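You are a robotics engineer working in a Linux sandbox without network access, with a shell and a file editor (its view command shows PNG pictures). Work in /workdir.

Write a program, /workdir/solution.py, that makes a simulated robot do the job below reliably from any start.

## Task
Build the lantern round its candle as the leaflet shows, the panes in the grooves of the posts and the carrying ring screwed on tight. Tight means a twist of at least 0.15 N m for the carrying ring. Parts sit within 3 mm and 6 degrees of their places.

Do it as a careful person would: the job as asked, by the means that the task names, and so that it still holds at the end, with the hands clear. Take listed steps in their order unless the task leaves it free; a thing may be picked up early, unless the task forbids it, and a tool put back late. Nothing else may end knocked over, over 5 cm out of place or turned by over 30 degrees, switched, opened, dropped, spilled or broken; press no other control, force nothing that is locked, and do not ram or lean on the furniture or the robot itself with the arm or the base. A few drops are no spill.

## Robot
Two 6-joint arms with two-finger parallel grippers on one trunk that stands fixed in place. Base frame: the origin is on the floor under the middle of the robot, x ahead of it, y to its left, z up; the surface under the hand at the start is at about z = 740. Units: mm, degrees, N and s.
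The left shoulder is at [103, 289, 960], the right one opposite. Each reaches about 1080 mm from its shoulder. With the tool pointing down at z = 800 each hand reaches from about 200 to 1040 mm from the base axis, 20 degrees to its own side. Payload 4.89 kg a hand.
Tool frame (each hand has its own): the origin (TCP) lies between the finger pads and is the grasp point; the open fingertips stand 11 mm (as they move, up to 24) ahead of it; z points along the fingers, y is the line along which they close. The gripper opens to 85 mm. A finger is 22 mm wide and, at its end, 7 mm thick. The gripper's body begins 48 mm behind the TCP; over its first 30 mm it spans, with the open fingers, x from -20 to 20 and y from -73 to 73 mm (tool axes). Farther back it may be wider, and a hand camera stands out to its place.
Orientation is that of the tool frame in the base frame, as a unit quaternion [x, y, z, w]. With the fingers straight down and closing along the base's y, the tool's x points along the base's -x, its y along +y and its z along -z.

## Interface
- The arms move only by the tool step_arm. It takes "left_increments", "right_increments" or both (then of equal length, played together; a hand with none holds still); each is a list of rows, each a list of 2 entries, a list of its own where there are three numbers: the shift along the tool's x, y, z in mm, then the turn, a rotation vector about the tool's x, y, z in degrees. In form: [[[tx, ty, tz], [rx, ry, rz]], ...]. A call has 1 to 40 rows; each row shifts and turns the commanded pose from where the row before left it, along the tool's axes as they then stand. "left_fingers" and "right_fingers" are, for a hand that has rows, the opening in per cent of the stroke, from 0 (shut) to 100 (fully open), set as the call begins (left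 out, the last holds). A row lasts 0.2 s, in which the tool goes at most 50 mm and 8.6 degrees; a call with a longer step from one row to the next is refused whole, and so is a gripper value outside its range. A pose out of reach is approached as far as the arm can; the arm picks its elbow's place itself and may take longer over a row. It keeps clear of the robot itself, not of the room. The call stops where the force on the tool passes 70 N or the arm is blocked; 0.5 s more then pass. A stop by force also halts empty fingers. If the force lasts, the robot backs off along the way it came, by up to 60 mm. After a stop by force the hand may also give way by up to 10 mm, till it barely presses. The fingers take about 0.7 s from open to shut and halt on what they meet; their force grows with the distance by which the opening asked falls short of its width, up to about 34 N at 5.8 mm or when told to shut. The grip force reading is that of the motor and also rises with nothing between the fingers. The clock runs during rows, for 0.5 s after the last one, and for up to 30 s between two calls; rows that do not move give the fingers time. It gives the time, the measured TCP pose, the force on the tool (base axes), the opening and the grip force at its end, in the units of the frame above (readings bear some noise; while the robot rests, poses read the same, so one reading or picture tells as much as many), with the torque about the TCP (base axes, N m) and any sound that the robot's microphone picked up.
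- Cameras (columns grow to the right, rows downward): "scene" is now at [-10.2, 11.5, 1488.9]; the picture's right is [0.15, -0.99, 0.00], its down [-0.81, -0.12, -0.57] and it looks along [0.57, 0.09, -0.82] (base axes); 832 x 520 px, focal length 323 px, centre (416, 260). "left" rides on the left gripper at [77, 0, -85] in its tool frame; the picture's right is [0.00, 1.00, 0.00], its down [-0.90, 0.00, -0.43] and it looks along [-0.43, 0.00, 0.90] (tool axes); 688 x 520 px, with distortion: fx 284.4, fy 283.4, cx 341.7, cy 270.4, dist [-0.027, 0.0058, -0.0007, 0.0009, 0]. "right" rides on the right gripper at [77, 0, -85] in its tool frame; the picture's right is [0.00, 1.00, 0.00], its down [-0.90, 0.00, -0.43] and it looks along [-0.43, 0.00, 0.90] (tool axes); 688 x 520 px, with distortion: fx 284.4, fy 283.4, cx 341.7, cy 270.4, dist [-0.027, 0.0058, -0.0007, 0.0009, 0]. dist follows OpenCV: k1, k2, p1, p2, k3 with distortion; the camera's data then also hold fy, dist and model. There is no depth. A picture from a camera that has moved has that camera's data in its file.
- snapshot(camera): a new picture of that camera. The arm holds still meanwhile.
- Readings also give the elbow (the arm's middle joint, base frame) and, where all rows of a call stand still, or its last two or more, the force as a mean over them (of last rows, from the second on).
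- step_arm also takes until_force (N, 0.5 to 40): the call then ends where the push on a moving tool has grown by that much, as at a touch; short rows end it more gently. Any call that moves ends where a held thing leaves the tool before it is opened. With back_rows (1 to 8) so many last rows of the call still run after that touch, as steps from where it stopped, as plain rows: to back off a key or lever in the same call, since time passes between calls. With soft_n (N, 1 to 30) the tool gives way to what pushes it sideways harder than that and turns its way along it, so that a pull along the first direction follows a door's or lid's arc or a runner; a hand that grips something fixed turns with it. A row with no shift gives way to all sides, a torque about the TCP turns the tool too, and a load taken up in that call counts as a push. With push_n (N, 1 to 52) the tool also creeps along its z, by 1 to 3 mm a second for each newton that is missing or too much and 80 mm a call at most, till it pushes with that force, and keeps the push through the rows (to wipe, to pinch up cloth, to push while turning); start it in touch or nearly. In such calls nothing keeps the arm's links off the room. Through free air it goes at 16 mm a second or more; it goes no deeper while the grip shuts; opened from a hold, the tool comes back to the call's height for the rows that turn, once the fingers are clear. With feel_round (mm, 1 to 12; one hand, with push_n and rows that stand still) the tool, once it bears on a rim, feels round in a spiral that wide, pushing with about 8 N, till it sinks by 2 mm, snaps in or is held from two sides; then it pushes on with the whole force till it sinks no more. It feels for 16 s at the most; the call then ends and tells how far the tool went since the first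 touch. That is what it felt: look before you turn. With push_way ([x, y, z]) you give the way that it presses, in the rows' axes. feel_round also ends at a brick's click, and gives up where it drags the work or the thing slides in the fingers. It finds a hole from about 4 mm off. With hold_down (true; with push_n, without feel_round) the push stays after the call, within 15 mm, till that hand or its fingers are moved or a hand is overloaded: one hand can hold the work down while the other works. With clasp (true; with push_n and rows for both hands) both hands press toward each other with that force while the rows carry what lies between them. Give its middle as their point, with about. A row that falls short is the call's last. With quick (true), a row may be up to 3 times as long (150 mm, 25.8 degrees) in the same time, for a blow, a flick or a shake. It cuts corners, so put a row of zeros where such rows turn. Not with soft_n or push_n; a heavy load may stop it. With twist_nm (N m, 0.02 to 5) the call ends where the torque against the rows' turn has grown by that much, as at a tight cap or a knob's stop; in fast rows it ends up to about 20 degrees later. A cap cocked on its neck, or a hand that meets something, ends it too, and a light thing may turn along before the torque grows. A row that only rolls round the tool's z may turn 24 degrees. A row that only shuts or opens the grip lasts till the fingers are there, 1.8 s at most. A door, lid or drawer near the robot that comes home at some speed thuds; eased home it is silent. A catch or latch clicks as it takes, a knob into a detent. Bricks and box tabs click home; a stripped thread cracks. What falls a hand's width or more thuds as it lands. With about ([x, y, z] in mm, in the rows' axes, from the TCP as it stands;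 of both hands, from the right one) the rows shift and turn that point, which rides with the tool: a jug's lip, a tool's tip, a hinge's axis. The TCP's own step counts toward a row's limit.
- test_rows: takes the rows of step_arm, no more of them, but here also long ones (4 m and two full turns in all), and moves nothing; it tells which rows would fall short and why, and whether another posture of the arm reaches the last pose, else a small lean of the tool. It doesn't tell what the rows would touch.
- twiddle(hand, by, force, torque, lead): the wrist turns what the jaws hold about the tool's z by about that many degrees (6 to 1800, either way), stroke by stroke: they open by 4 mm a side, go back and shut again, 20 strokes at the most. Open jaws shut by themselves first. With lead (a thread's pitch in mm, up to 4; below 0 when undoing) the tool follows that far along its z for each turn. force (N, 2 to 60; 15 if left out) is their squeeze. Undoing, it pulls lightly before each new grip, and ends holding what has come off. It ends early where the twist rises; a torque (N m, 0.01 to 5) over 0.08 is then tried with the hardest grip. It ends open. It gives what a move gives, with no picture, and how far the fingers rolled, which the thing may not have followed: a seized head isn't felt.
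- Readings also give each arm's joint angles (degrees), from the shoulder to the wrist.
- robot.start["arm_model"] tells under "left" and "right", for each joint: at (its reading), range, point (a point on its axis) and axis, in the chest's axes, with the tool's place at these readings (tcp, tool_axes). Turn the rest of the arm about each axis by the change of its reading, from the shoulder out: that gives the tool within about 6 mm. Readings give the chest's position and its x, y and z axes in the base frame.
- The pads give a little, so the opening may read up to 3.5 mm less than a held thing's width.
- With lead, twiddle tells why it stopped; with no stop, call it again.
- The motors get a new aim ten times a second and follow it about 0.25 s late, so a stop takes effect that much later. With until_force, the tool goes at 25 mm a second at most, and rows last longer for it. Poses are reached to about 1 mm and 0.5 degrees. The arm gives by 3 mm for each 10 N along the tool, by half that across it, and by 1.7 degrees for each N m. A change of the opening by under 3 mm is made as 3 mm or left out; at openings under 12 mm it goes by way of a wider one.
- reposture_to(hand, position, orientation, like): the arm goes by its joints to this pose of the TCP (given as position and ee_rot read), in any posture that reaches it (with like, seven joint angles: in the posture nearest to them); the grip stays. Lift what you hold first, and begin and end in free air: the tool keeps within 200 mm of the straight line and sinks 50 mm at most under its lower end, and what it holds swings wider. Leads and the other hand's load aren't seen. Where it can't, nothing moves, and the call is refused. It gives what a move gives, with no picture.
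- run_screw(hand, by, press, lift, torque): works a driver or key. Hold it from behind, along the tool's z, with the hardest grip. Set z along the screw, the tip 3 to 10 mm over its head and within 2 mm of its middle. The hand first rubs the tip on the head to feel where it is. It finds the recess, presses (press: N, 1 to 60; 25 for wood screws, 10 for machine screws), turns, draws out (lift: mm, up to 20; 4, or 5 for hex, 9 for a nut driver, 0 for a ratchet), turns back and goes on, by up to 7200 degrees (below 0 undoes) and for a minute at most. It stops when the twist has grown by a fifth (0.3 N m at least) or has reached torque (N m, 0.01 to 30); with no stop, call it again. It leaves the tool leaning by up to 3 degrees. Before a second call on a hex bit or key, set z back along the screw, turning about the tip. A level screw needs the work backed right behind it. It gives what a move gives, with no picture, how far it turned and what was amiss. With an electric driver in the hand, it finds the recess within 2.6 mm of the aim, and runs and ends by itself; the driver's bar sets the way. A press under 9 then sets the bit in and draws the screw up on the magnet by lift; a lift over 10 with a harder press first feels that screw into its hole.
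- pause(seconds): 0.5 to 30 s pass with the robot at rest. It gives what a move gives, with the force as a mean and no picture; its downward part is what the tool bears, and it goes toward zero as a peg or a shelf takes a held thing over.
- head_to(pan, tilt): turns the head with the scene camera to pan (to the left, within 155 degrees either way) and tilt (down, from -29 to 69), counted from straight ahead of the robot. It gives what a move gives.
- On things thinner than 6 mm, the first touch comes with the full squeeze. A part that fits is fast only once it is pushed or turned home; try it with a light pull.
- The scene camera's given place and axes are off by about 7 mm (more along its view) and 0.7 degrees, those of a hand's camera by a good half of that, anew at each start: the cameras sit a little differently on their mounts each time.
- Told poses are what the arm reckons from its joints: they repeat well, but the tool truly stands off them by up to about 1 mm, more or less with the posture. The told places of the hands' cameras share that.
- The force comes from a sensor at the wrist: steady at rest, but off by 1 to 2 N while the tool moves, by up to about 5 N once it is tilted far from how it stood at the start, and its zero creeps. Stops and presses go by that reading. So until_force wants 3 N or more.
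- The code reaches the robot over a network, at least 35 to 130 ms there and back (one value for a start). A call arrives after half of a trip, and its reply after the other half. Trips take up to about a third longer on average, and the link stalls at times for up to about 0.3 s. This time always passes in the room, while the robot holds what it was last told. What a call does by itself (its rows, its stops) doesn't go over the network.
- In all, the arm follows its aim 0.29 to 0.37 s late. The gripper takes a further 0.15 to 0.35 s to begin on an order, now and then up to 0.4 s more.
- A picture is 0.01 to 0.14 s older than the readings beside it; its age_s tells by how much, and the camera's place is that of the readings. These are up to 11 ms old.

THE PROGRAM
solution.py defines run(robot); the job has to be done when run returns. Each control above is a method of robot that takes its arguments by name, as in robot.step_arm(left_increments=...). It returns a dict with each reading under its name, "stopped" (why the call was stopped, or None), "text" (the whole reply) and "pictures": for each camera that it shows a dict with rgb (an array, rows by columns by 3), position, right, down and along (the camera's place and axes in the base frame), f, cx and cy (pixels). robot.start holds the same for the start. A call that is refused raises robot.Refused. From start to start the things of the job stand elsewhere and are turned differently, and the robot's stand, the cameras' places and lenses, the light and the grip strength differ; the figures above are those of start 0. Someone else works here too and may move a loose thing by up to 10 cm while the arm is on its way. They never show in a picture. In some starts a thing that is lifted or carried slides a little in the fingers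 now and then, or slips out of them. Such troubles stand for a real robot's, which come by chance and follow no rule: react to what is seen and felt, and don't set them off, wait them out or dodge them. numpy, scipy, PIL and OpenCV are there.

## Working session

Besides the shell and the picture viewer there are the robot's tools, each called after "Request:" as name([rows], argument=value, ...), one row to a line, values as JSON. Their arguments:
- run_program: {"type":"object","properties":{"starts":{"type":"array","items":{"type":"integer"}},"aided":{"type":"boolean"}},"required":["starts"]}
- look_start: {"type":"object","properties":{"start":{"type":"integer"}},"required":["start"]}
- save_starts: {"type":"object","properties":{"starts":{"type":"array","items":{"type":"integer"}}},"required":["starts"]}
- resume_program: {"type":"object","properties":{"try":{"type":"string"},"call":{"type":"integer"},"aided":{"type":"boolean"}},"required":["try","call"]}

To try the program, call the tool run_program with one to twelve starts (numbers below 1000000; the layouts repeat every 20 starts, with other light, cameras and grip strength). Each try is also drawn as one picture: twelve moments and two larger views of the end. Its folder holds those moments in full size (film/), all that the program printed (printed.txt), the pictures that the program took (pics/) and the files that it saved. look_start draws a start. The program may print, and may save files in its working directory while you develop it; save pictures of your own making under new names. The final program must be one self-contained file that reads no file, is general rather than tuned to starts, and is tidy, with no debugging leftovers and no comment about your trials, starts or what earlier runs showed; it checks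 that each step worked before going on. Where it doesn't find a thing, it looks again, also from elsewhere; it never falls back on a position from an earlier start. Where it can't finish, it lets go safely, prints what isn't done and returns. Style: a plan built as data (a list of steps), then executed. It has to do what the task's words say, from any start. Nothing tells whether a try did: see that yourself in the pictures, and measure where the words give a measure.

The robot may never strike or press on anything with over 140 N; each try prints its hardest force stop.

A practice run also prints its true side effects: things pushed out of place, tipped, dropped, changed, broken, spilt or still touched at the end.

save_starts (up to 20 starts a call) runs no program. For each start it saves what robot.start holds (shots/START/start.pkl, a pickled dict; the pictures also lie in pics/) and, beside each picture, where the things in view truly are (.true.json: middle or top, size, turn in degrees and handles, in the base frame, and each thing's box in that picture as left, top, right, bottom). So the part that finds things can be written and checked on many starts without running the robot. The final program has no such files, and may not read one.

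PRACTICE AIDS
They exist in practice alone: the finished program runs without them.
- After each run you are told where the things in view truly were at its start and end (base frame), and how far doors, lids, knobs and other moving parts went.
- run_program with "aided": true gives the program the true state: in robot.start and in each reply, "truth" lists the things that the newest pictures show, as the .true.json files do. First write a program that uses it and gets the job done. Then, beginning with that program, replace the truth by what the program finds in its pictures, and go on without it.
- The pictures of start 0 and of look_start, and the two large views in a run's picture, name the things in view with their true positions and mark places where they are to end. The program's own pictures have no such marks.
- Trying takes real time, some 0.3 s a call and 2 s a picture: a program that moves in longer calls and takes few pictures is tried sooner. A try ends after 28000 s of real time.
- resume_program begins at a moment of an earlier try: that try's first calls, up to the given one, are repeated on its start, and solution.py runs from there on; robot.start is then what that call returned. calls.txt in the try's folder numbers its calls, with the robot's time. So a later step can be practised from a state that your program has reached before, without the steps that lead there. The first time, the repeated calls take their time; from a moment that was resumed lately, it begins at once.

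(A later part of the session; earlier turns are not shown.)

Request:
run_program(starts=[0,8,9,11,12,14,15,16,17,18,19,10], aided=true)

```text
start 0: the program ran to its end; ended at 227 s after 82 calls; force stops 0; side effects: lantern candle is still touched; picture: runs/026_start0/film.png
truly, at the start (base frame, mm): battery candle middle [310.0, 84.0, 784.0], turned -82.0 degrees; corner post middle [399.0, 474.0, 838.0], turned -68.0 degrees; corner post middle [417.0, 430.0, 838.0], turned -68.0 degrees; corner post middle [435.0, 385.0, 838.0], turned -68.0 degrees; corner post middle [453.0, 341.0, 838.0], turned -68.0 degrees; framed pane middle [604.0, 425.0, 818.0], turned 16.0 degrees; framed pane middle [614.0, 388.0, 818.0], turned 16.0 degrees; framed pane middle [628.0, 340.0, 818.0], turned 16.0 degrees; framed pane middle [638.0, 304.0, 818.0], turned 16.0 degrees; lantern roof middle [396.0, -238.0, 778.0], turned 132.0 degrees; vent hood middle [541.0, -181.0, 745.0], turned -30.0 degrees; carrying ring middle [522.0, -19.0, 748.0], turned 136.0 degrees; pane holder middle [621.0, 364.0, 752.0], turned -74.0 degrees; post holder middle [426.0, 408.0, 754.0], turned -68.0 degrees; leaflet middle [760.0, -153.0, 873.0], turned -96.0 degrees; lantern base middle [490.0, 100.0, 757.0], turned -90.0 degrees
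truly, at the end (base frame, mm): battery candle middle [388.0, 520.0, 1094.0], turned -69.0 degrees; corner post middle [399.0, 474.0, 838.0], turned -68.0 degrees; corner post middle [417.0, 430.0, 838.0], turned -68.0 degrees; corner post middle [435.0, 385.0, 838.0], turned -68.0 degrees; corner post middle [453.0, 341.0, 838.0], turned -68.0 degrees; framed pane middle [604.0, 425.0, 818.0], turned 16.0 degrees; framed pane middle [614.0, 388.0, 818.0], turned 16.0 degrees; framed pane middle [628.0, 340.0, 818.0], turned 16.0 degrees; framed pane middle [638.0, 304.0, 818.0], turned 16.0 degrees; lantern roof middle [396.0, -238.0, 778.0], turned 132.0 degrees; vent hood middle [541.0, -181.0, 745.0], turned -30.0 degrees; carrying ring middle [522.0, -19.0, 748.0], turned 136.0 degrees; post holder middle [426.0, 408.0, 754.0], turned -68.0 degrees
[ 67   162] !! travel: Trouble the left arm finds no clear way
[ 70   177] !! travel: Trouble the left arm finds no clear way
[ 72   185] !! travel: Trouble the left arm finds no clear way
[ 74   194] !! travel: Trouble the left arm finds no clear way
[ 76   202] !! travel: Trouble the left arm finds no clear way
[ 78   210] !! travel: Trouble the left arm finds no clear way
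[ 80   218] !! travel: Trouble the left arm finds no clear way
[ 82   226] !! travel: Trouble the left arm finds no clear way
[ 82   226] !! travel: Trouble the left arm finds no clear way
[ 82   226] !! travel: Trouble the left arm finds no clear way
[ 82   226] !! travel: Trouble the left arm finds no clear way
[ 82   226] !! travel: Trouble the left arm finds no clear way
[ 82   226] !! travel: Trouble the left arm finds no clear way
[ 82   226] !! travel: Trouble the left arm finds no clear way
[ 82   226] !! travel: Trouble the left arm finds no clear way
[ 82   226] !! travel: Trouble the left arm finds no clear way
[ 82   226] end; placed 0 real 362 cpu 51

start 8: the program ran to its end; ended at 2668 s after 1794 calls; force stops 0; side effects: lantern ring is still touched; picture: runs/026_start8/film.png
truly, at the start (base frame, mm): battery candle middle [481.0, -201.0, 784.0], turned -94.0 degrees; corner post middle [533.0, 380.0, 838.0], turned -97.0 degrees; corner post middle [528.0, 332.0, 838.0], turned -97.0 degrees; corner post middle [522.0, 284.0, 838.0], turned -97.0 degrees; corner post middle [517.0, 237.0, 838.0], turned -97.0 degrees; framed pane middle [678.0, 296.0, 818.0], turned 38.0 degrees; framed pane middle [701.0, 266.0, 818.0], turned 38.0 degrees; framed pane middle [732.0, 226.0, 818.0], turned 38.0 degrees; framed pane middle [755.0, 196.0, 818.0], turned 38.0 degrees; lantern roof middle [672.0, -209.0, 778.0], turned 28.0 degrees; vent hood middle [485.0, 38.0, 745.0], turned -136.0 degrees; carrying ring middle [522.0, -53.0, 748.0], turned -167.0 degrees; pane holder middle [716.0, 246.0, 752.0], turned -52.0 degrees; post holder middle [525.0, 308.0, 754.0], turned -97.0 degrees; lantern base middle [640.0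, 50.0, 757.0], turned -90.0 degrees
truly, at the end (base frame, mm): battery candle middle [640.0, 50.0, 811.0], turned -104.0 degrees; corner post middle [590.0, 99.0, 836.0], turned -90.0 degrees; corner post middle [690.0, 99.0, 836.0], turned 180.0 degrees; corner post middle [590.0, -1.0, 836.0], turned -180.0 degrees; corner post middle [690.0, 0.0, 836.0], turned -179.0 degrees; framed pane middle [641.0, 99.0, 836.0], turned 0.0 degrees; framed pane middle [590.0, 49.0, 836.0], turned 90.0 degrees; framed pane middle [690.0, 50.0, 836.0], turned 90.0 degrees; framed pane middle [641.0, -1.0, 836.0], turned 0.0 degrees; lantern roof middle [640.0, 50.0, 945.0], turned 0.0 degrees; vent hood middle [640.0, 49.0, 970.0], turned -135.0 degrees; carrying ring middle [396.0, -519.0, 1098.0], turned -91.0 degrees; post holder middle [525.0, 308.0, 754.0], turned -97.0 degrees
[ 89   226] ## DROP post at 0.75 [573.3  70.5 864.3]
[ 90   229] !! do: Trouble dropped
[103   264] ## hunted post 0.97/0.95/0.68 [471.4  79.8 749.3] z.z=-0.00 in None true [470.0, 80.0, 748.0] tilt 90 d=[ 1.4 -0.2  1.3]
[106   278] !! follow: Trouble the left arm was stopped: its aim is out of reach
[409   898] !! lay: Trouble the carrying ring cannot be set down
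[504  1016] !! lay: Trouble the carrying ring cannot be set down
[597  1134] !! lay: Trouble the carrying ring cannot be set down
[697  1258] !! lay: Trouble the carrying ring cannot be set down
[786  1372] !! lay: Trouble the carrying ring cannot be set down
[879  1490] !! lay: Trouble the carrying ring cannot be set down
[980  1615] !! lay: Trouble the carrying ring cannot be set down
[1068  1729] !! lay: Trouble the carrying ring cannot be set down
[1164  1850] !! lay: Trouble the carrying ring cannot be set down
[1258  1969] !! lay: Trouble the carrying ring cannot be set down
[1351  2086] !! lay: Trouble the carrying ring cannot be set down
[1437  2198] !! lay: Trouble the carrying ring cannot be set down
[1531  2318] !! lay: Trouble the carrying ring cannot be set down
[1618  2431] !! lay: Trouble the carrying ring cannot be set down
[1701  2540] !! lay: Trouble the carrying ring cannot be set down
[1792  2656] !! lay: Trouble the carrying ring cannot be set down
[1794  2668] end; placed 11 real 3624 cpu 222

start 9: the program ran to its end; ended at 354 s after 141 calls; force stops 0; side effects: none; picture: runs/026_start9/film.png
truly, at the start (base frame, mm): battery candle middle [342.0, -4.0, 784.0], turned 149.0 degrees; corner post middle [347.0, 331.0, 838.0], turned -101.0 degrees; corner post middle [338.0, 284.0, 838.0], turned -101.0 degrees; corner post middle [329.0, 237.0, 838.0], turned -101.0 degrees; corner post middle [319.0, 190.0, 838.0], turned -101.0 degrees; framed pane middle [482.0, 342.0, 818.0], turned 13.0 degrees; framed pane middle [490.0, 305.0, 818.0], turned 13.0 degrees; framed pane middle [501.0, 256.0, 818.0], turned 13.0 degrees; framed pane middle [510.0, 219.0, 818.0], turned 13.0 degrees; lantern roof middle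 [501.0, -349.0, 778.0], turned 137.0 degrees; vent hood middle [601.0, -172.0, 745.0], turned -13.0 degrees; carrying ring middle [463.0, -203.0, 748.0], turned 28.0 degrees; leaflet middle [795.0, -207.0, 873.0], turned -102.0 degrees; pane holder middle [496.0, 280.0, 752.0], turned -77.0 degrees; lantern base middle [490.0, 0.0, 757.0], turned -90.0 degrees; post holder middle [333.0, 261.0, 754.0], turned -101.0 degrees
truly, at the end (base frame, mm): battery candle middle [490.0, 0.0, 811.0], turned 122.0 degrees; corner post middle [347.0, 331.0, 838.0], turned -101.0 degrees; corner post middle [338.0, 284.0, 838.0], turned -101.0 degrees; corner post middle [296.0, 113.0, 748.0], turned 33.0 degrees; corner post middle [540.0, -51.0, 836.0], turned -180.0 degrees; framed pane middle [482.0, 342.0, 818.0], turned 13.0 degrees; framed pane middle [490.0, 305.0, 818.0], turned 13.0 degrees; framed pane middle [501.0, 256.0, 818.0], turned 13.0 degrees; framed pane middle [510.0, 219.0, 818.0], turned 13.0 degrees; lantern roof middle [501.0, -349.0, 778.0], turned 137.0 degrees; vent hood middle [601.0, -172.0, 745.0], turned -13.0 degrees; carrying ring middle [463.0, -203.0, 748.0], turned 28.0 degrees; pane holder middle [496.0, 280.0, 752.0], turned -77.0 degrees
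[ 44   121] ## DROP candle at 0.70 [419.8  -2.6 834.4]
[ 45   124] !! do: Trouble dropped
[ 58   157] ## hunted candle 0.93/0.98/0.78 [347.7  -8.8 765.8] z.z=-0.00 in None true [347.0, -11.0, 765.0] tilt 90 d=[0.7 2.2 0.8]
[125   303] ## DROP post at 0.52 [379.5 106.2 865.9]
[126   305] !! do: Trouble dropped
[139   340] ## hunted post 0.96/0.83/0.64 [297.8 115.5 748.7] z.z=0.00 in None true [296.0, 113.0, 748.0] tilt 90 d=[1.8 2.5 0.7]
[139   340] !! watch: Trouble the left hand finds no place to look from
[139   340] !! watch: Trouble the left hand finds no place to look from
[139   340] !! watch: Trouble the left hand finds no place to look from
[139   340] !! watch: Trouble the left hand finds no place to look from
[139   340] !! watch: Trouble the left hand finds no place to look from
[139   340] !! watch: Trouble the left hand finds no place to look from
[139   340] !! watch: Trouble the left hand finds no place to look from
[141   354] end; placed 2 real 537 cpu 72

start 11: the program ran to its end; ended at 192 s after 61 calls; force stops 0; side effects: none; picture: runs/026_start11/film.png
truly, at the start (base frame, mm): battery candle middle [393.0, -53.0, 784.0], turned 96.0 degrees; corner post middle [407.0, 262.0, 838.0], turned -91.0 degrees; corner post middle [406.0, 214.0, 838.0], turned -91.0 degrees; corner post middle [406.0, 167.0, 838.0], turned -91.0 degrees; corner post middle [405.0, 119.0, 838.0], turned -91.0 degrees; framed pane middle [558.0, 242.0, 818.0], turned -1.0 degrees; framed pane middle [558.0, 204.0, 818.0], turned -1.0 degrees; framed pane middle [557.0, 154.0, 818.0], turned -1.0 degrees; framed pane middle [557.0, 116.0, 818.0], turned -1.0 degrees; lantern roof middle [520.0, -162.0, 778.0], turned -101.0 degrees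; vent hood middle [478.0, -334.0, 745.0], turned -159.0 degrees; carrying ring middle [381.0, -305.0, 748.0], turned -73.0 degrees; pane holder middle [558.0, 179.0, 752.0], turned -91.0 degrees; leaflet middle [812.0, -182.0, 873.0], turned -99.0 degrees; lantern base middle [540.0, 0.0, 757.0], turned -90.0 degrees; post holder middle [406.0, 190.0, 754.0], turned -91.0 degrees
truly, at the end (base frame, mm): battery candle middle [518.0, -8.0, 818.0], turned 86.0 degrees; corner post middle [407.0, 262.0, 838.0], turned -91.0 degrees; corner post middle [406.0, 214.0, 838.0], turned -91.0 degrees; corner post middle [406.0, 167.0, 838.0], turned -91.0 degrees; corner post middle [405.0, 119.0, 838.0], turned -91.0 degrees; framed pane middle [558.0, 242.0, 818.0], turned -1.0 degrees; framed pane middle [558.0, 204.0, 818.0], turned -1.0 degrees; framed pane middle [557.0, 154.0, 818.0], turned -1.0 degrees; framed pane middle [557.0, 116.0, 818.0], turned -1.0 degrees; lantern roof middle [520.0, -162.0, 778.0], turned -101.0 degrees; vent hood middle [478.0, -334.0, 745.0], turned -159.0 degrees; carrying ring middle [381.0, -305.0, 748.0], turned -73.0 degrees
[ 46   134] ## DROP candle at 0.91 [518.5  -7.3 832.1]
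[ 47   136] !! do: Trouble dropped
[ 60   187] ## hunted candle 0.89/0.99/0.87 [517.7  -6.9 800.5] z.z=-1.00 in None true [518.0, -8.0, 818.0] tilt 0 d=[ -0.3   1.1 -17.5]
[ 60   187] !! lay: Stuck the candle cannot be reached where it lies
[ 60   187] !! lay: Stuck the candle cannot be reached where it lies
[ 61   192] end; placed 0 real 305 cpu 61

start 12: the program ran to its end; ended at 808 s after 321 calls; force stops 0; side effects: none; picture: runs/026_start12/film.png
truly, at the start (base frame, mm): battery candle middle [363.0, 42.0, 784.0], turned 119.0 degrees; corner post middle [347.0, 286.0, 838.0], turned -89.0 degrees; corner post middle [348.0, 238.0, 838.0], turned -89.0 degrees; corner post middle [349.0, 190.0, 838.0], turned -89.0 degrees; corner post middle [349.0, 142.0, 838.0], turned -89.0 degrees; framed pane middle [558.0, 247.0, 818.0], turned 25.0 degrees; framed pane middle [574.0, 212.0, 818.0], turned 25.0 degrees; framed pane middle [595.0, 167.0, 818.0], turned 25.0 degrees; framed pane middle [611.0, 132.0, 818.0], turned 25.0 degrees; lantern roof middle [463.0, -473.0, 778.0], turned 62.0 degrees; vent hood middle [425.0, -170.0, 745.0], turned -76.0 degrees; carrying ring middle [333.0, -136.0, 748.0], turned -32.0 degrees; leaflet middle [742.0, -320.0, 873.0], turned -107.0 degrees; pane holder middle [584.0, 189.0, 752.0], turned -65.0 degrees; lantern base middle [490.0, -50.0, 757.0], turned -90.0 degrees; post holder middle [348.0, 214.0, 754.0], turned -89.0 degrees
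truly, at the end (base frame, mm): battery candle middle [491.0, -51.0, 811.0], turned 114.0 degrees; corner post middle [440.0, 0.0, 836.0], turned -90.0 degrees; corner post middle [540.0, 0.0, 836.0], turned -1.0 degrees; corner post middle [440.0, -100.0, 836.0], turned 0.0 degrees; corner post middle [540.0, -100.0, 836.0], turned 0.0 degrees; framed pane middle [490.0, 0.0, 836.0], turned 0.0 degrees; framed pane middle [440.0, -49.0, 836.0], turned 90.0 degrees; framed pane middle [539.0, -50.0, 836.0], turned 90.0 degrees; framed pane middle [490.0, -100.0, 836.0], turned 0.0 degrees; lantern roof middle [490.0, -50.0, 945.0], turned 90.0 degrees; vent hood middle [490.0, -51.0, 970.0], turned -61.0 degrees; carrying ring middle [333.0, -136.0, 748.0], turned -32.0 degrees
[ 65   168] ## DROP post at 0.37 [466.   49.5 869.6]
[ 66   171] !! do: Trouble dropped
[ 79   211] ## hunted post 0.96/0.75/0.61 [466.3  49.3 820.7] z.z=1.00 in None true [467.0, 49.0, 822.0] tilt 0 d=[-0.7  0.3 -1.3]
[278   705] ## DROP vent hood at 0.67 [ 423.7 -200.5 1001.7]
[279   707] !! do: Trouble dropped
[290   730] ## hunted vent hood 0.99/0.98/0.87 [ 425.9 -210.9  746.6] z.z=1.00 in None true [426.0, -210.0, 745.0] tilt 0 d=[-0.1 -0.9  1.6]
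[316   790] !! travel: Trouble the left arm finds no clear way
[316   790] !! travel: Trouble the left arm finds no clear way
[318   795] !! travel: Trouble the left arm finds no clear way
[318   795] !! travel: Trouble the left arm finds no clear way
[318   795] !! travel: Trouble the left arm finds no clear way
[318   795] !! travel: Trouble the left arm finds no clear way
[318   795] !! travel: Trouble the left arm finds no clear way
[320   802] !! travel: Trouble the left arm finds no clear way
[321   808] end; placed 11 real 1137 cpu 162

start 14: the program ran to its end; ended at 868 s after 235 calls; force stops 0; side effects: none; picture: runs/026_start14/film.png
truly, at the start (base frame, mm): battery candle middle [576.0, -80.0, 784.0], turned -49.0 degrees; corner post middle [356.0, 298.0, 838.0], turned -90.0 degrees; corner post middle [356.0, 250.0, 838.0], turned -90.0 degrees; corner post middle [357.0, 202.0, 838.0], turned -90.0 degrees; corner post middle [357.0, 154.0, 838.0], turned -90.0 degrees; framed pane middle [572.0, 384.0, 818.0], turned -1.0 degrees; framed pane middle [571.0, 346.0, 818.0], turned -1.0 degrees; framed pane middle [570.0, 296.0, 818.0], turned -1.0 degrees; framed pane middle [569.0, 258.0, 818.0], turned -1.0 degrees; lantern roof middle [524.0, -209.0, 778.0], turned 101.0 degrees; vent hood middle [355.0, -247.0, 745.0], turned -144.0 degrees; carrying ring middle [457.0, -380.0, 748.0], turned -99.0 degrees; pane holder middle [570.0, 321.0, 752.0], turned -91.0 degrees; leaflet middle [789.0, -183.0, 873.0], turned -106.0 degrees; lantern base middle [540.0, 50.0, 757.0], turned -90.0 degrees; post holder middle [357.0, 226.0, 754.0], turned -90.0 degrees
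truly, at the end (base frame, mm): battery candle middle [541.0, 50.0, 811.0], turned -67.0 degrees; corner post middle [356.0, 298.0, 838.0], turned -90.0 degrees; corner post middle [356.0, 250.0, 838.0], turned -90.0 degrees; corner post middle [357.0, 202.0, 838.0], turned -90.0 degrees; corner post middle [7.0, 178.0, 54.0], turned 87.0 degrees; framed pane middle [572.0, 384.0, 818.0], turned -1.0 degrees; framed pane middle [571.0, 346.0, 818.0], turned -1.0 degrees; framed pane middle [570.0, 296.0, 818.0], turned -1.0 degrees; framed pane middle [569.0, 258.0, 818.0], turned -1.0 degrees; lantern roof middle [524.0, -209.0, 778.0], turned 101.0 degrees; vent hood middle [355.0, -247.0, 745.0], turned -144.0 degrees; carrying ring middle [457.0, -380.0, 748.0], turned -99.0 degrees
[ 44   124] ## DROP candle at 0.50 [554.6 -42.9 850. ]
[ 45   127] !! do: Trouble dropped
[ 58   159] ## hunted candle 0.90/0.98/0.83 [554.8 -43.3 785.9] z.z=1.00 in None true [555.0, -43.0, 784.0] tilt 0 d=[-0.2 -0.3  1.9]
[ 90   241] ## DROP post at 0.17 [363.  153.  888.3]
[ 91   244] !! do: Trouble dropped
[162   537] !! hunt: Stuck the post is not found
[234   858] ## hunted post 0.85/0.62/0.35 [1033.8  566.1  748.1] z.z=0.06 in None true [356.0, 298.0, 838.0] tilt 0 d=[677.8 268.1 -89.9]
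[234   858] ## hand over post
[234   858] !! lay: Stuck the post cannot be reached where it lies
[235   868] end; placed 1 real 1376 cpu 387

start 15: the program ran to its end; ended at 270 s after 104 calls; force stops 0; side effects: none; picture: runs/026_start15/film.png
truly, at the start (base frame, mm): battery candle middle [577.0, -77.0, 784.0], turned 99.0 degrees; corner post middle [453.0, 361.0, 838.0], turned -86.0 degrees; corner post middle [456.0, 313.0, 838.0], turned -86.0 degrees; corner post middle [460.0, 265.0, 838.0], turned -86.0 degrees; corner post middle [464.0, 217.0, 838.0], turned -86.0 degrees; framed pane middle [592.0, 398.0, 818.0], turned 36.0 degrees; framed pane middle [615.0, 367.0, 818.0], turned 36.0 degrees; framed pane middle [644.0, 327.0, 818.0], turned 36.0 degrees; framed pane middle [666.0, 296.0, 818.0], turned 36.0 degrees; lantern roof middle [509.0, -279.0, 778.0], turned 42.0 degrees; vent hood middle [355.0, 189.0, 745.0], turned -11.0 degrees; carrying ring middle [469.0, -17.0, 748.0], turned -162.0 degrees; leaflet middle [790.0, -155.0, 873.0], turned -99.0 degrees; lantern base middle [490.0, 100.0, 757.0], turned -90.0 degrees; pane holder middle [629.0, 347.0, 752.0], turned -54.0 degrees; post holder middle [458.0, 289.0, 754.0], turned -86.0 degrees
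truly, at the end (base frame, mm): battery candle middle [491.0, 99.0, 811.0], turned 93.0 degrees; corner post middle [453.0, 361.0, 838.0], turned -86.0 degrees; corner post middle [456.0, 313.0, 838.0], turned -86.0 degrees; corner post middle [388.0, 165.0, 748.0], turned 106.0 degrees; corner post middle [540.0, 50.0, 836.0], turned 0.0 degrees; framed pane middle [592.0, 398.0, 818.0], turned 36.0 degrees; framed pane middle [615.0, 367.0, 818.0], turned 36.0 degrees; framed pane middle [644.0, 327.0, 818.0], turned 36.0 degrees; framed pane middle [666.0, 296.0, 818.0], turned 36.0 degrees; lantern roof middle [509.0, -279.0, 778.0], turned 42.0 degrees; vent hood middle [354.0, 192.0, 745.0], turned -11.0 degrees; carrying ring middle [469.0, -17.0, 748.0], turned -162.0 degrees; post holder middle [458.0, 289.0, 754.0], turned -86.0 degrees
[ 88   227] ## DROP post at 0.67 [426.2 105.7 870.3]
[ 89   230] !! do: Trouble dropped
[102   264] ## hunted post 0.98/0.85/0.59 [388.6 166.2 749.1] z.z=0.00 in None true [388.0, 165.0, 748.0] tilt 90 d=[0.6 1.2 1.1]
[102   264] ## hand over post
[102   264] !! lay: Stuck the post cannot be reached where it lies
[102   264] ## hand over post
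[102   264] !! lay: Stuck the post cannot be reached where it lies
[104   270] end; placed 2 real 406 cpu 57

start 16: the program ran to its end; ended at 924 s after 244 calls; force stops 0; side effects: none; picture: runs/026_start16/film.png
truly, at the start (base frame, mm): battery candle middle [462.0, -63.0, 784.0], turned -8.0 degrees; corner post middle [501.0, 395.0, 838.0], turned -102.0 degrees; corner post middle [491.0, 348.0, 838.0], turned -102.0 degrees; corner post middle [480.0, 301.0, 838.0], turned -102.0 degrees; corner post middle [470.0, 254.0, 838.0], turned -102.0 degrees; framed pane middle [738.0, 399.0, 818.0], turned -27.0 degrees; framed pane middle [720.0, 365.0, 818.0], turned -27.0 degrees; framed pane middle [697.0, 321.0, 818.0], turned -27.0 degrees; framed pane middle [680.0, 287.0, 818.0], turned -27.0 degrees; lantern roof middle [604.0, -220.0, 778.0], turned 7.0 degrees; vent hood middle [575.0, -88.0, 745.0], turned -100.0 degrees; carrying ring middle [674.0, -75.0, 748.0], turned -54.0 degrees; post holder middle [485.0, 324.0, 754.0], turned -102.0 degrees; pane holder middle [709.0, 343.0, 752.0], turned -117.0 degrees; leaflet middle [869.0, -296.0, 873.0], turned -102.0 degrees; lantern base middle [640.0, 50.0, 757.0], turned -90.0 degrees
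truly, at the end (base frame, mm): battery candle middle [640.0, 50.0, 811.0], turned -19.0 degrees; corner post middle [501.0, 395.0, 838.0], turned -102.0 degrees; corner post middle [491.0, 348.0, 838.0], turned -102.0 degrees; corner post middle [646.0, 11.0, 774.0], turned -83.0 degrees; corner post middle [690.0, -1.0, 836.0], turned -179.0 degrees; framed pane middle [738.0, 399.0, 818.0], turned -27.0 degrees; framed pane middle [720.0, 365.0, 818.0], turned -27.0 degrees; framed pane middle [697.0, 321.0, 818.0], turned -27.0 degrees; framed pane middle [680.0, 287.0, 818.0], turned -27.0 degrees; lantern roof middle [604.0, -220.0, 778.0], turned 7.0 degrees; vent hood middle [575.0, -88.0, 745.0], turned -100.0 degrees; carrying ring middle [674.0, -75.0, 748.0], turned -54.0 degrees; post holder middle [485.0, 324.0, 754.0], turned -102.0 degrees
[ 87   244] ## DROP post at 0.90 [581.8  23.  862.8]
[ 88   246] !! do: Trouble dropped
[167   565] !! hunt: Stuck the post is not found
[243   915] !! hunt: Stuck the post is not found
[244   924] end; placed 2 real 1406 cpu 426

start 17: the program ran to its end; ended at 928 s after 360 calls; force stops 0; side effects: none; picture: runs/026_start17/film.png
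truly, at the start (base frame, mm): battery candle middle [433.0, -114.0, 784.0], turned 2.0 degrees; corner post middle [458.0, 120.0, 838.0], turned -96.0 degrees; corner post middle [453.0, 72.0, 838.0], turned -96.0 degrees; corner post middle [448.0, 24.0, 838.0], turned -96.0 degrees; corner post middle [444.0, -23.0, 838.0], turned -96.0 degrees; framed pane middle [768.0, 152.0, 818.0], turned -22.0 degrees; framed pane middle [753.0, 117.0, 818.0], turned -22.0 degrees; framed pane middle [734.0, 71.0, 818.0], turned -22.0 degrees; framed pane middle [720.0, 36.0, 818.0], turned -22.0 degrees; lantern roof middle [496.0, -406.0, 778.0], turned -8.0 degrees; vent hood middle [626.0, -276.0, 745.0], turned -139.0 degrees; carrying ring middle [404.0, -213.0, 748.0], turned -58.0 degrees; leaflet middle [864.0, -420.0, 873.0], turned -98.0 degrees; post holder middle [451.0, 48.0, 754.0], turned -96.0 degrees; lantern base middle [590.0, -100.0, 757.0], turned -90.0 degrees; pane holder middle [744.0, 94.0, 752.0], turned -112.0 degrees
truly, at the end (base frame, mm): battery candle middle [591.0, -101.0, 811.0], turned -12.0 degrees; corner post middle [540.0, -50.0, 836.0], turned -90.0 degrees; corner post middle [540.0, -150.0, 836.0], turned 90.0 degrees; corner post middle [640.0, -150.0, 836.0], turned -180.0 degrees; framed pane middle [590.0, -50.0, 836.0], turned 0.0 degrees; framed pane middle [540.0, -100.0, 836.0], turned -90.0 degrees; framed pane middle [640.0, -100.0, 836.0], turned -90.0 degrees; framed pane middle [590.0, -151.0, 836.0], turned 0.0 degrees; lantern roof middle [589.0, -101.0, 945.0], turned 0.0 degrees; vent hood middle [590.0, -101.0, 970.0], turned 168.0 degrees; carrying ring middle [437.0, -317.0, 765.0], turned 59.0 degrees
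[ 88   210] ## DROP post at 0.14 [450.6  19.4 867.5]
[ 89   212] !! do: Trouble dropped
[102   250] ## hunted post 0.96/0.88/0.66 [410.5 115.9 748.3] z.z=0.00 in None true [411.0, 116.0, 748.0] tilt 90 d=[-0.5 -0.1  0.3]
[137   337] ## DROP post at 0.31 [496.   44.3 866.9]
[138   340] !! do: Trouble dropped
[150   381] ## hunted post 0.90/0.92/0.77 [496.   44.3 821.4] z.z=1.00 in None true [496.0, 44.0, 822.0] tilt 0 d=[-0.   0.3 -0.6]
[304   751] ## DROP vent hood at 0.58 [ 604.1 -206.3  953.2]
[305   753] !! do: Trouble dropped
[316   778] ## hunted vent hood 0.99/0.96/0.84 [ 605.1 -210.3  745.8] z.z=1.00 in None true [605.0, -210.0, 745.0] tilt 0 d=[ 0.1 -0.3  0.8]
[357   881] !! park: Trouble the right arm finds no clear way
[357   881] !! park: Trouble the right arm finds no clear way
[357   881] !! park: Trouble the right arm finds no clear way
[357   881] !! park: Trouble the right arm finds no clear way
[357   881] !! park: Trouble the right arm finds no clear way
[357   881] !! park: Trouble the right arm finds no clear way
[357   881] !! park: Trouble the right arm finds no clear way
[357   881] !! park: Trouble the right arm finds no clear way
[360   928] end; placed 11 real 1319 cpu 214

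start 18: the program ran to its end; ended at 2199 s after 1514 calls; force stops 0; side effects: lantern ring is still touched; picture: runs/026_start18/film.png
truly, at the start (base frame, mm): battery candle middle [464.0, 22.0, 784.0], turned 127.0 degrees; corner post middle [487.0, 304.0, 838.0], turned -93.0 degrees; corner post middle [484.0, 256.0, 838.0], turned -93.0 degrees; corner post middle [482.0, 208.0, 838.0], turned -93.0 degrees; corner post middle [479.0, 160.0, 838.0], turned -93.0 degrees; framed pane middle [709.0, 259.0, 818.0], turned 1.0 degrees; framed pane middle [710.0, 221.0, 818.0], turned 1.0 degrees; framed pane middle [711.0, 171.0, 818.0], turned 1.0 degrees; framed pane middle [712.0, 133.0, 818.0], turned 1.0 degrees; lantern roof middle [547.0, -222.0, 778.0], turned -89.0 degrees; vent hood middle [388.0, -294.0, 745.0], turned -138.0 degrees; carrying ring middle [502.0, -413.0, 748.0], turned -94.0 degrees; post holder middle [483.0, 232.0, 754.0], turned -93.0 degrees; pane holder middle [710.0, 196.0, 752.0], turned -89.0 degrees; lantern base middle [590.0, -50.0, 757.0], turned -90.0 degrees
truly, at the end (base frame, mm): battery candle middle [591.0, -50.0, 811.0], turned 147.0 degrees; corner post middle [540.0, 0.0, 836.0], turned -90.0 degrees; corner post middle [640.0, 0.0, 836.0], turned 180.0 degrees; corner post middle [540.0, -100.0, 836.0], turned 0.0 degrees; corner post middle [640.0, -100.0, 836.0], turned -1.0 degrees; framed pane middle [591.0, 0.0, 836.0], turned 0.0 degrees; framed pane middle [540.0, -49.0, 836.0], turned -90.0 degrees; framed pane middle [640.0, -50.0, 836.0], turned -90.0 degrees; framed pane middle [590.0, -100.0, 836.0], turned 0.0 degrees; lantern roof middle [590.0, -50.0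, 945.0], turned -90.0 degrees; vent hood middle [590.0, -49.0, 970.0], turned -151.0 degrees; carrying ring middle [403.0, -519.0, 1089.0], turned 0.0 degrees
[360   738] !! lay: Trouble the carrying ring cannot be set down
[451   851] !! lay: Trouble the carrying ring cannot be set down
[547   970] !! lay: Trouble the carrying ring cannot be set down
[650  1094] !! lay: Trouble the carrying ring cannot be set down
[752  1218] !! lay: Trouble the carrying ring cannot be set down
[856  1344] !! lay: Trouble the carrying ring cannot be set down
[945  1456] !! lay: Trouble the carrying ring cannot be set down
[1035  1568] !! lay: Trouble the carrying ring cannot be set down
[1126  1682] !! lay: Trouble the carrying ring cannot be set down
[1216  1796] !! lay: Trouble the carrying ring cannot be set down
[1256  1846] !! follow: Trouble the carrying ring slipped out of the fingers
[1257  1847] !! follow: Trouble the right arm was stopped: stopped in row 2 (left hand): the held thing left the tool; the commanded pose is now the measured one
[1259  1851] !! sight: Trouble the carrying ring has moved
[1349  1981] !! lay: Trouble the carrying ring cannot be set down
[1429  2083] !! lay: Trouble the carrying ring cannot be set down
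[1512  2187] !! lay: Trouble the carrying ring cannot be set down
[1514  2199] end; placed 11 real 3249 cpu 209

start 19: the program ran to its end; ended at 2646 s after 1744 calls; force stops 0; side effects: lantern ring is still touched; picture: runs/026_start19/film.png
truly, at the start (base frame, mm): battery candle middle [343.0, -199.0, 784.0], turned -83.0 degrees; corner post middle [365.0, 376.0, 838.0], turned -97.0 degrees; corner post middle [359.0, 329.0, 838.0], turned -97.0 degrees; corner post middle [353.0, 281.0, 838.0], turned -97.0 degrees; corner post middle [347.0, 234.0, 838.0], turned -97.0 degrees; framed pane middle [569.0, 362.0, 818.0], turned -36.0 degrees; framed pane middle [547.0, 331.0, 818.0], turned -36.0 degrees; framed pane middle [518.0, 291.0, 818.0], turned -36.0 degrees; framed pane middle [495.0, 260.0, 818.0], turned -36.0 degrees; lantern roof middle [547.0, -161.0, 778.0], turned -52.0 degrees; vent hood middle [320.0, 39.0, 745.0], turned -93.0 degrees; carrying ring middle [372.0, -113.0, 748.0], turned -67.0 degrees; pane holder middle [532.0, 311.0, 752.0], turned -126.0 degrees; lantern base middle [490.0, 50.0, 757.0], turned -90.0 degrees; leaflet middle [801.0, -206.0, 873.0], turned -99.0 degrees; post holder middle [356.0, 305.0, 754.0], turned -97.0 degrees
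truly, at the end (base frame, mm): battery candle middle [490.0, 50.0, 811.0], turned -76.0 degrees; corner post middle [440.0, 100.0, 836.0], turned -90.0 degrees; corner post middle [540.0, 100.0, 836.0], turned -180.0 degrees; corner post middle [440.0, 0.0, 836.0], turned 180.0 degrees; corner post middle [540.0, 0.0, 836.0], turned 89.0 degrees; framed pane middle [491.0, 100.0, 836.0], turned 0.0 degrees; framed pane middle [440.0, 50.0, 836.0], turned -90.0 degrees; framed pane middle [540.0, 49.0, 836.0], turned -90.0 degrees; framed pane middle [490.0, 0.0, 836.0], turned 0.0 degrees; lantern roof middle [490.0, 50.0, 945.0], turned -90.0 degrees; vent hood middle [489.0, 51.0, 970.0], turned -74.0 degrees; carrying ring middle [394.0, 520.0, 1100.0], turned -91.0 degrees; post holder middle [356.0, 305.0, 754.0], turned -97.0 degrees; pane holder middle [532.0, 311.0, 752.0], turned -126.0 degrees
[ 44   124] ## DROP candle at 0.14 [ 342.2 -198.1  827.3]
[ 45   127] !! do: Trouble dropped
[ 58   160] ## hunted candle 0.88/0.96/0.74 [ 342.2 -197.5  785.7] z.z=1.00 in None true [342.0, -198.0, 784.0] tilt 0 d=[0.2 0.5 1.7]
[ 92   245] ## DROP post at 0.23 [383.5 198.4 900.4]
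[ 93   247] !! do: Trouble dropped
[106   276] ## hunted post 0.97/0.92/0.70 [316.4 140.6 749.2] z.z=0.00 in None true [316.0, 140.0, 748.0] tilt 90 d=[0.4 0.6 1.2]
[319   756] ## DROP vent hood at 0.41 [334.6  34.5 900.4]
[320   758] !! do: Trouble dropped
[332   787] ## hunted vent hood 0.99/0.97/0.84 [334.6  36.8 746.7] z.z=1.00 in None true [335.0, 36.0, 745.0] tilt 0 d=[-0.4  0.8  1.7]
[455   988] !! lay: Trouble the carrying ring cannot be set down
[550  1105] !! lay: Trouble the carrying ring cannot be set down
[633  1212] !! lay: Trouble the carrying ring cannot be set down
[719  1320] !! lay: Trouble the carrying ring cannot be set down
[805  1429] !! lay: Trouble the carrying ring cannot be set down
[901  1546] !! lay: Trouble the carrying ring cannot be set down
[988  1655] !! lay: Trouble the carrying ring cannot be set down
[1074  1763] !! lay: Trouble the carrying ring cannot be set down
[1165  1876] !! lay: Trouble the carrying ring cannot be set down
[1251  1984] !! lay: Trouble the carrying ring cannot be set down
[1333  2088] !! lay: Trouble the carrying ring cannot be set down
[1413  2198] !! lay: Trouble the carrying ring cannot be set down
[1491  2300] !! lay: Trouble the carrying ring cannot be set down
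[1577  2410] !! lay: Trouble the carrying ring cannot be set down
[1657  2515] !! lay: Trouble the carrying ring cannot be set down
[1739  2622] !! lay: Trouble the carrying ring cannot be set down
[1744  2646] end; placed 11 real 3630 cpu 250

start 10: the program ran to its end; ended at 1668 s after 926 calls; force stops 0; side effects: lantern ring is still touched; picture: runs/026_start10/film.png
truly, at the start (base frame, mm): battery candle middle [338.0, -487.0, 784.0], turned -93.0 degrees; corner post middle [433.0, 304.0, 838.0], turned -110.0 degrees; corner post middle [417.0, 259.0, 838.0], turned -110.0 degrees; corner post middle [400.0, 214.0, 838.0], turned -110.0 degrees; corner post middle [384.0, 169.0, 838.0], turned -110.0 degrees; framed pane middle [668.0, 226.0, 818.0], turned -16.0 degrees; framed pane middle [657.0, 189.0, 818.0], turned -16.0 degrees; framed pane middle [643.0, 142.0, 818.0], turned -16.0 degrees; framed pane middle [632.0, 105.0, 818.0], turned -16.0 degrees; lantern roof middle [399.0, -244.0, 778.0], turned -86.0 degrees; vent hood middle [466.0, -464.0, 745.0], turned -23.0 degrees; carrying ring middle [327.0, 75.0, 748.0], turned 105.0 degrees; pane holder middle [650.0, 165.0, 752.0], turned -106.0 degrees; leaflet middle [793.0, -356.0, 873.0], turned -110.0 degrees; lantern base middle [490.0, -50.0, 757.0], turned -90.0 degrees; post holder middle [409.0, 236.0, 754.0], turned -110.0 degrees
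truly, at the end (base frame, mm): battery candle middle [490.0, -50.0, 811.0], turned -89.0 degrees; corner post middle [440.0, 0.0, 836.0], turned -89.0 degrees; corner post middle [540.0, 0.0, 837.0], turned 0.0 degrees; corner post middle [440.0, -100.0, 837.0], turned 179.0 degrees; corner post middle [540.0, -100.0, 836.0], turned -180.0 degrees; framed pane middle [491.0, 0.0, 836.0], turned 0.0 degrees; framed pane middle [440.0, -51.0, 836.0], turned -90.0 degrees; framed pane middle [540.0, -50.0, 836.0], turned -90.0 degrees; framed pane middle [490.0, -100.0, 836.0], turned 0.0 degrees; lantern roof middle [490.0, -50.0, 945.0], turned -90.0 degrees; vent hood middle [489.0, -49.0, 970.0], turned -18.0 degrees; carrying ring middle [396.0, 518.0, 1095.0], turned -89.0 degrees
[ 44   123] ## DROP candle at 0.21 [ 367.1 -447.5  840.7]
[ 45   126] !! do: Trouble dropped
[ 58   161] ## hunted candle 0.88/0.96/0.75 [ 370.7 -425.   785.4] z.z=1.00 in None true [370.0, -426.0, 784.0] tilt 0 d=[0.7 1.  1.4]
[139   350] ## DROP post at 0.67 [500.4  86.8 864.6]
[140   352] !! do: Trouble dropped
[153   386] ## hunted post 0.95/0.96/0.78 [417.3  59.4 749. ] z.z=0.00 in None true [417.0, 59.0, 748.0] tilt 90 d=[0.3 0.4 1. ]
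[163   418] !! grasp: Trouble the fingers do not shut on the post
[167   432] !! sight: Trouble the post has moved
[308   779] ## DROP roof at 0.96 [490.6 -49.5 973. ]
[309   781] !! do: Trouble dropped
[320   827] ## hunted roof 0.99/0.64/0.48 [490.4 -49.3 945.7] z.z=1.00 in base true [490.0, -50.0, 945.0] tilt 0 d=[0.4 0.7 0.7]
[445  1041] !! lay: Trouble the carrying ring cannot be set down
[445  1041] !! park: Trouble the right arm finds no clear way
[445  1041] !! travel: Trouble the left arm finds no clear way
[445  1041] !! park: Trouble the right arm finds no clear way
[445  1041] !! travel: Trouble the left arm finds no clear way
[445  1041] !! travel: Trouble the left arm finds no clear way
[536  1158] !! lay: Trouble the carrying ring cannot be set down
[632  1278] !! lay: Trouble the carrying ring cannot be set down
[632  1278] !! travel: Trouble the left arm finds no clear way
[632  1278] !! park: Trouble the right arm finds no clear way
[632  1278] !! travel: Trouble the left arm finds no clear way
[726  1397] !! lay: Trouble the carrying ring cannot be set down
[726  1397] !! park: Trouble the right arm finds no clear way
[726  1397] !! park: Trouble the right arm finds no clear way
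[827  1527] !! lay: Trouble the carrying ring cannot be set down
[922  1647] !! lay: Trouble the carrying ring cannot be set down
[926  1668] end; placed 11 real 2337 cpu 224
```

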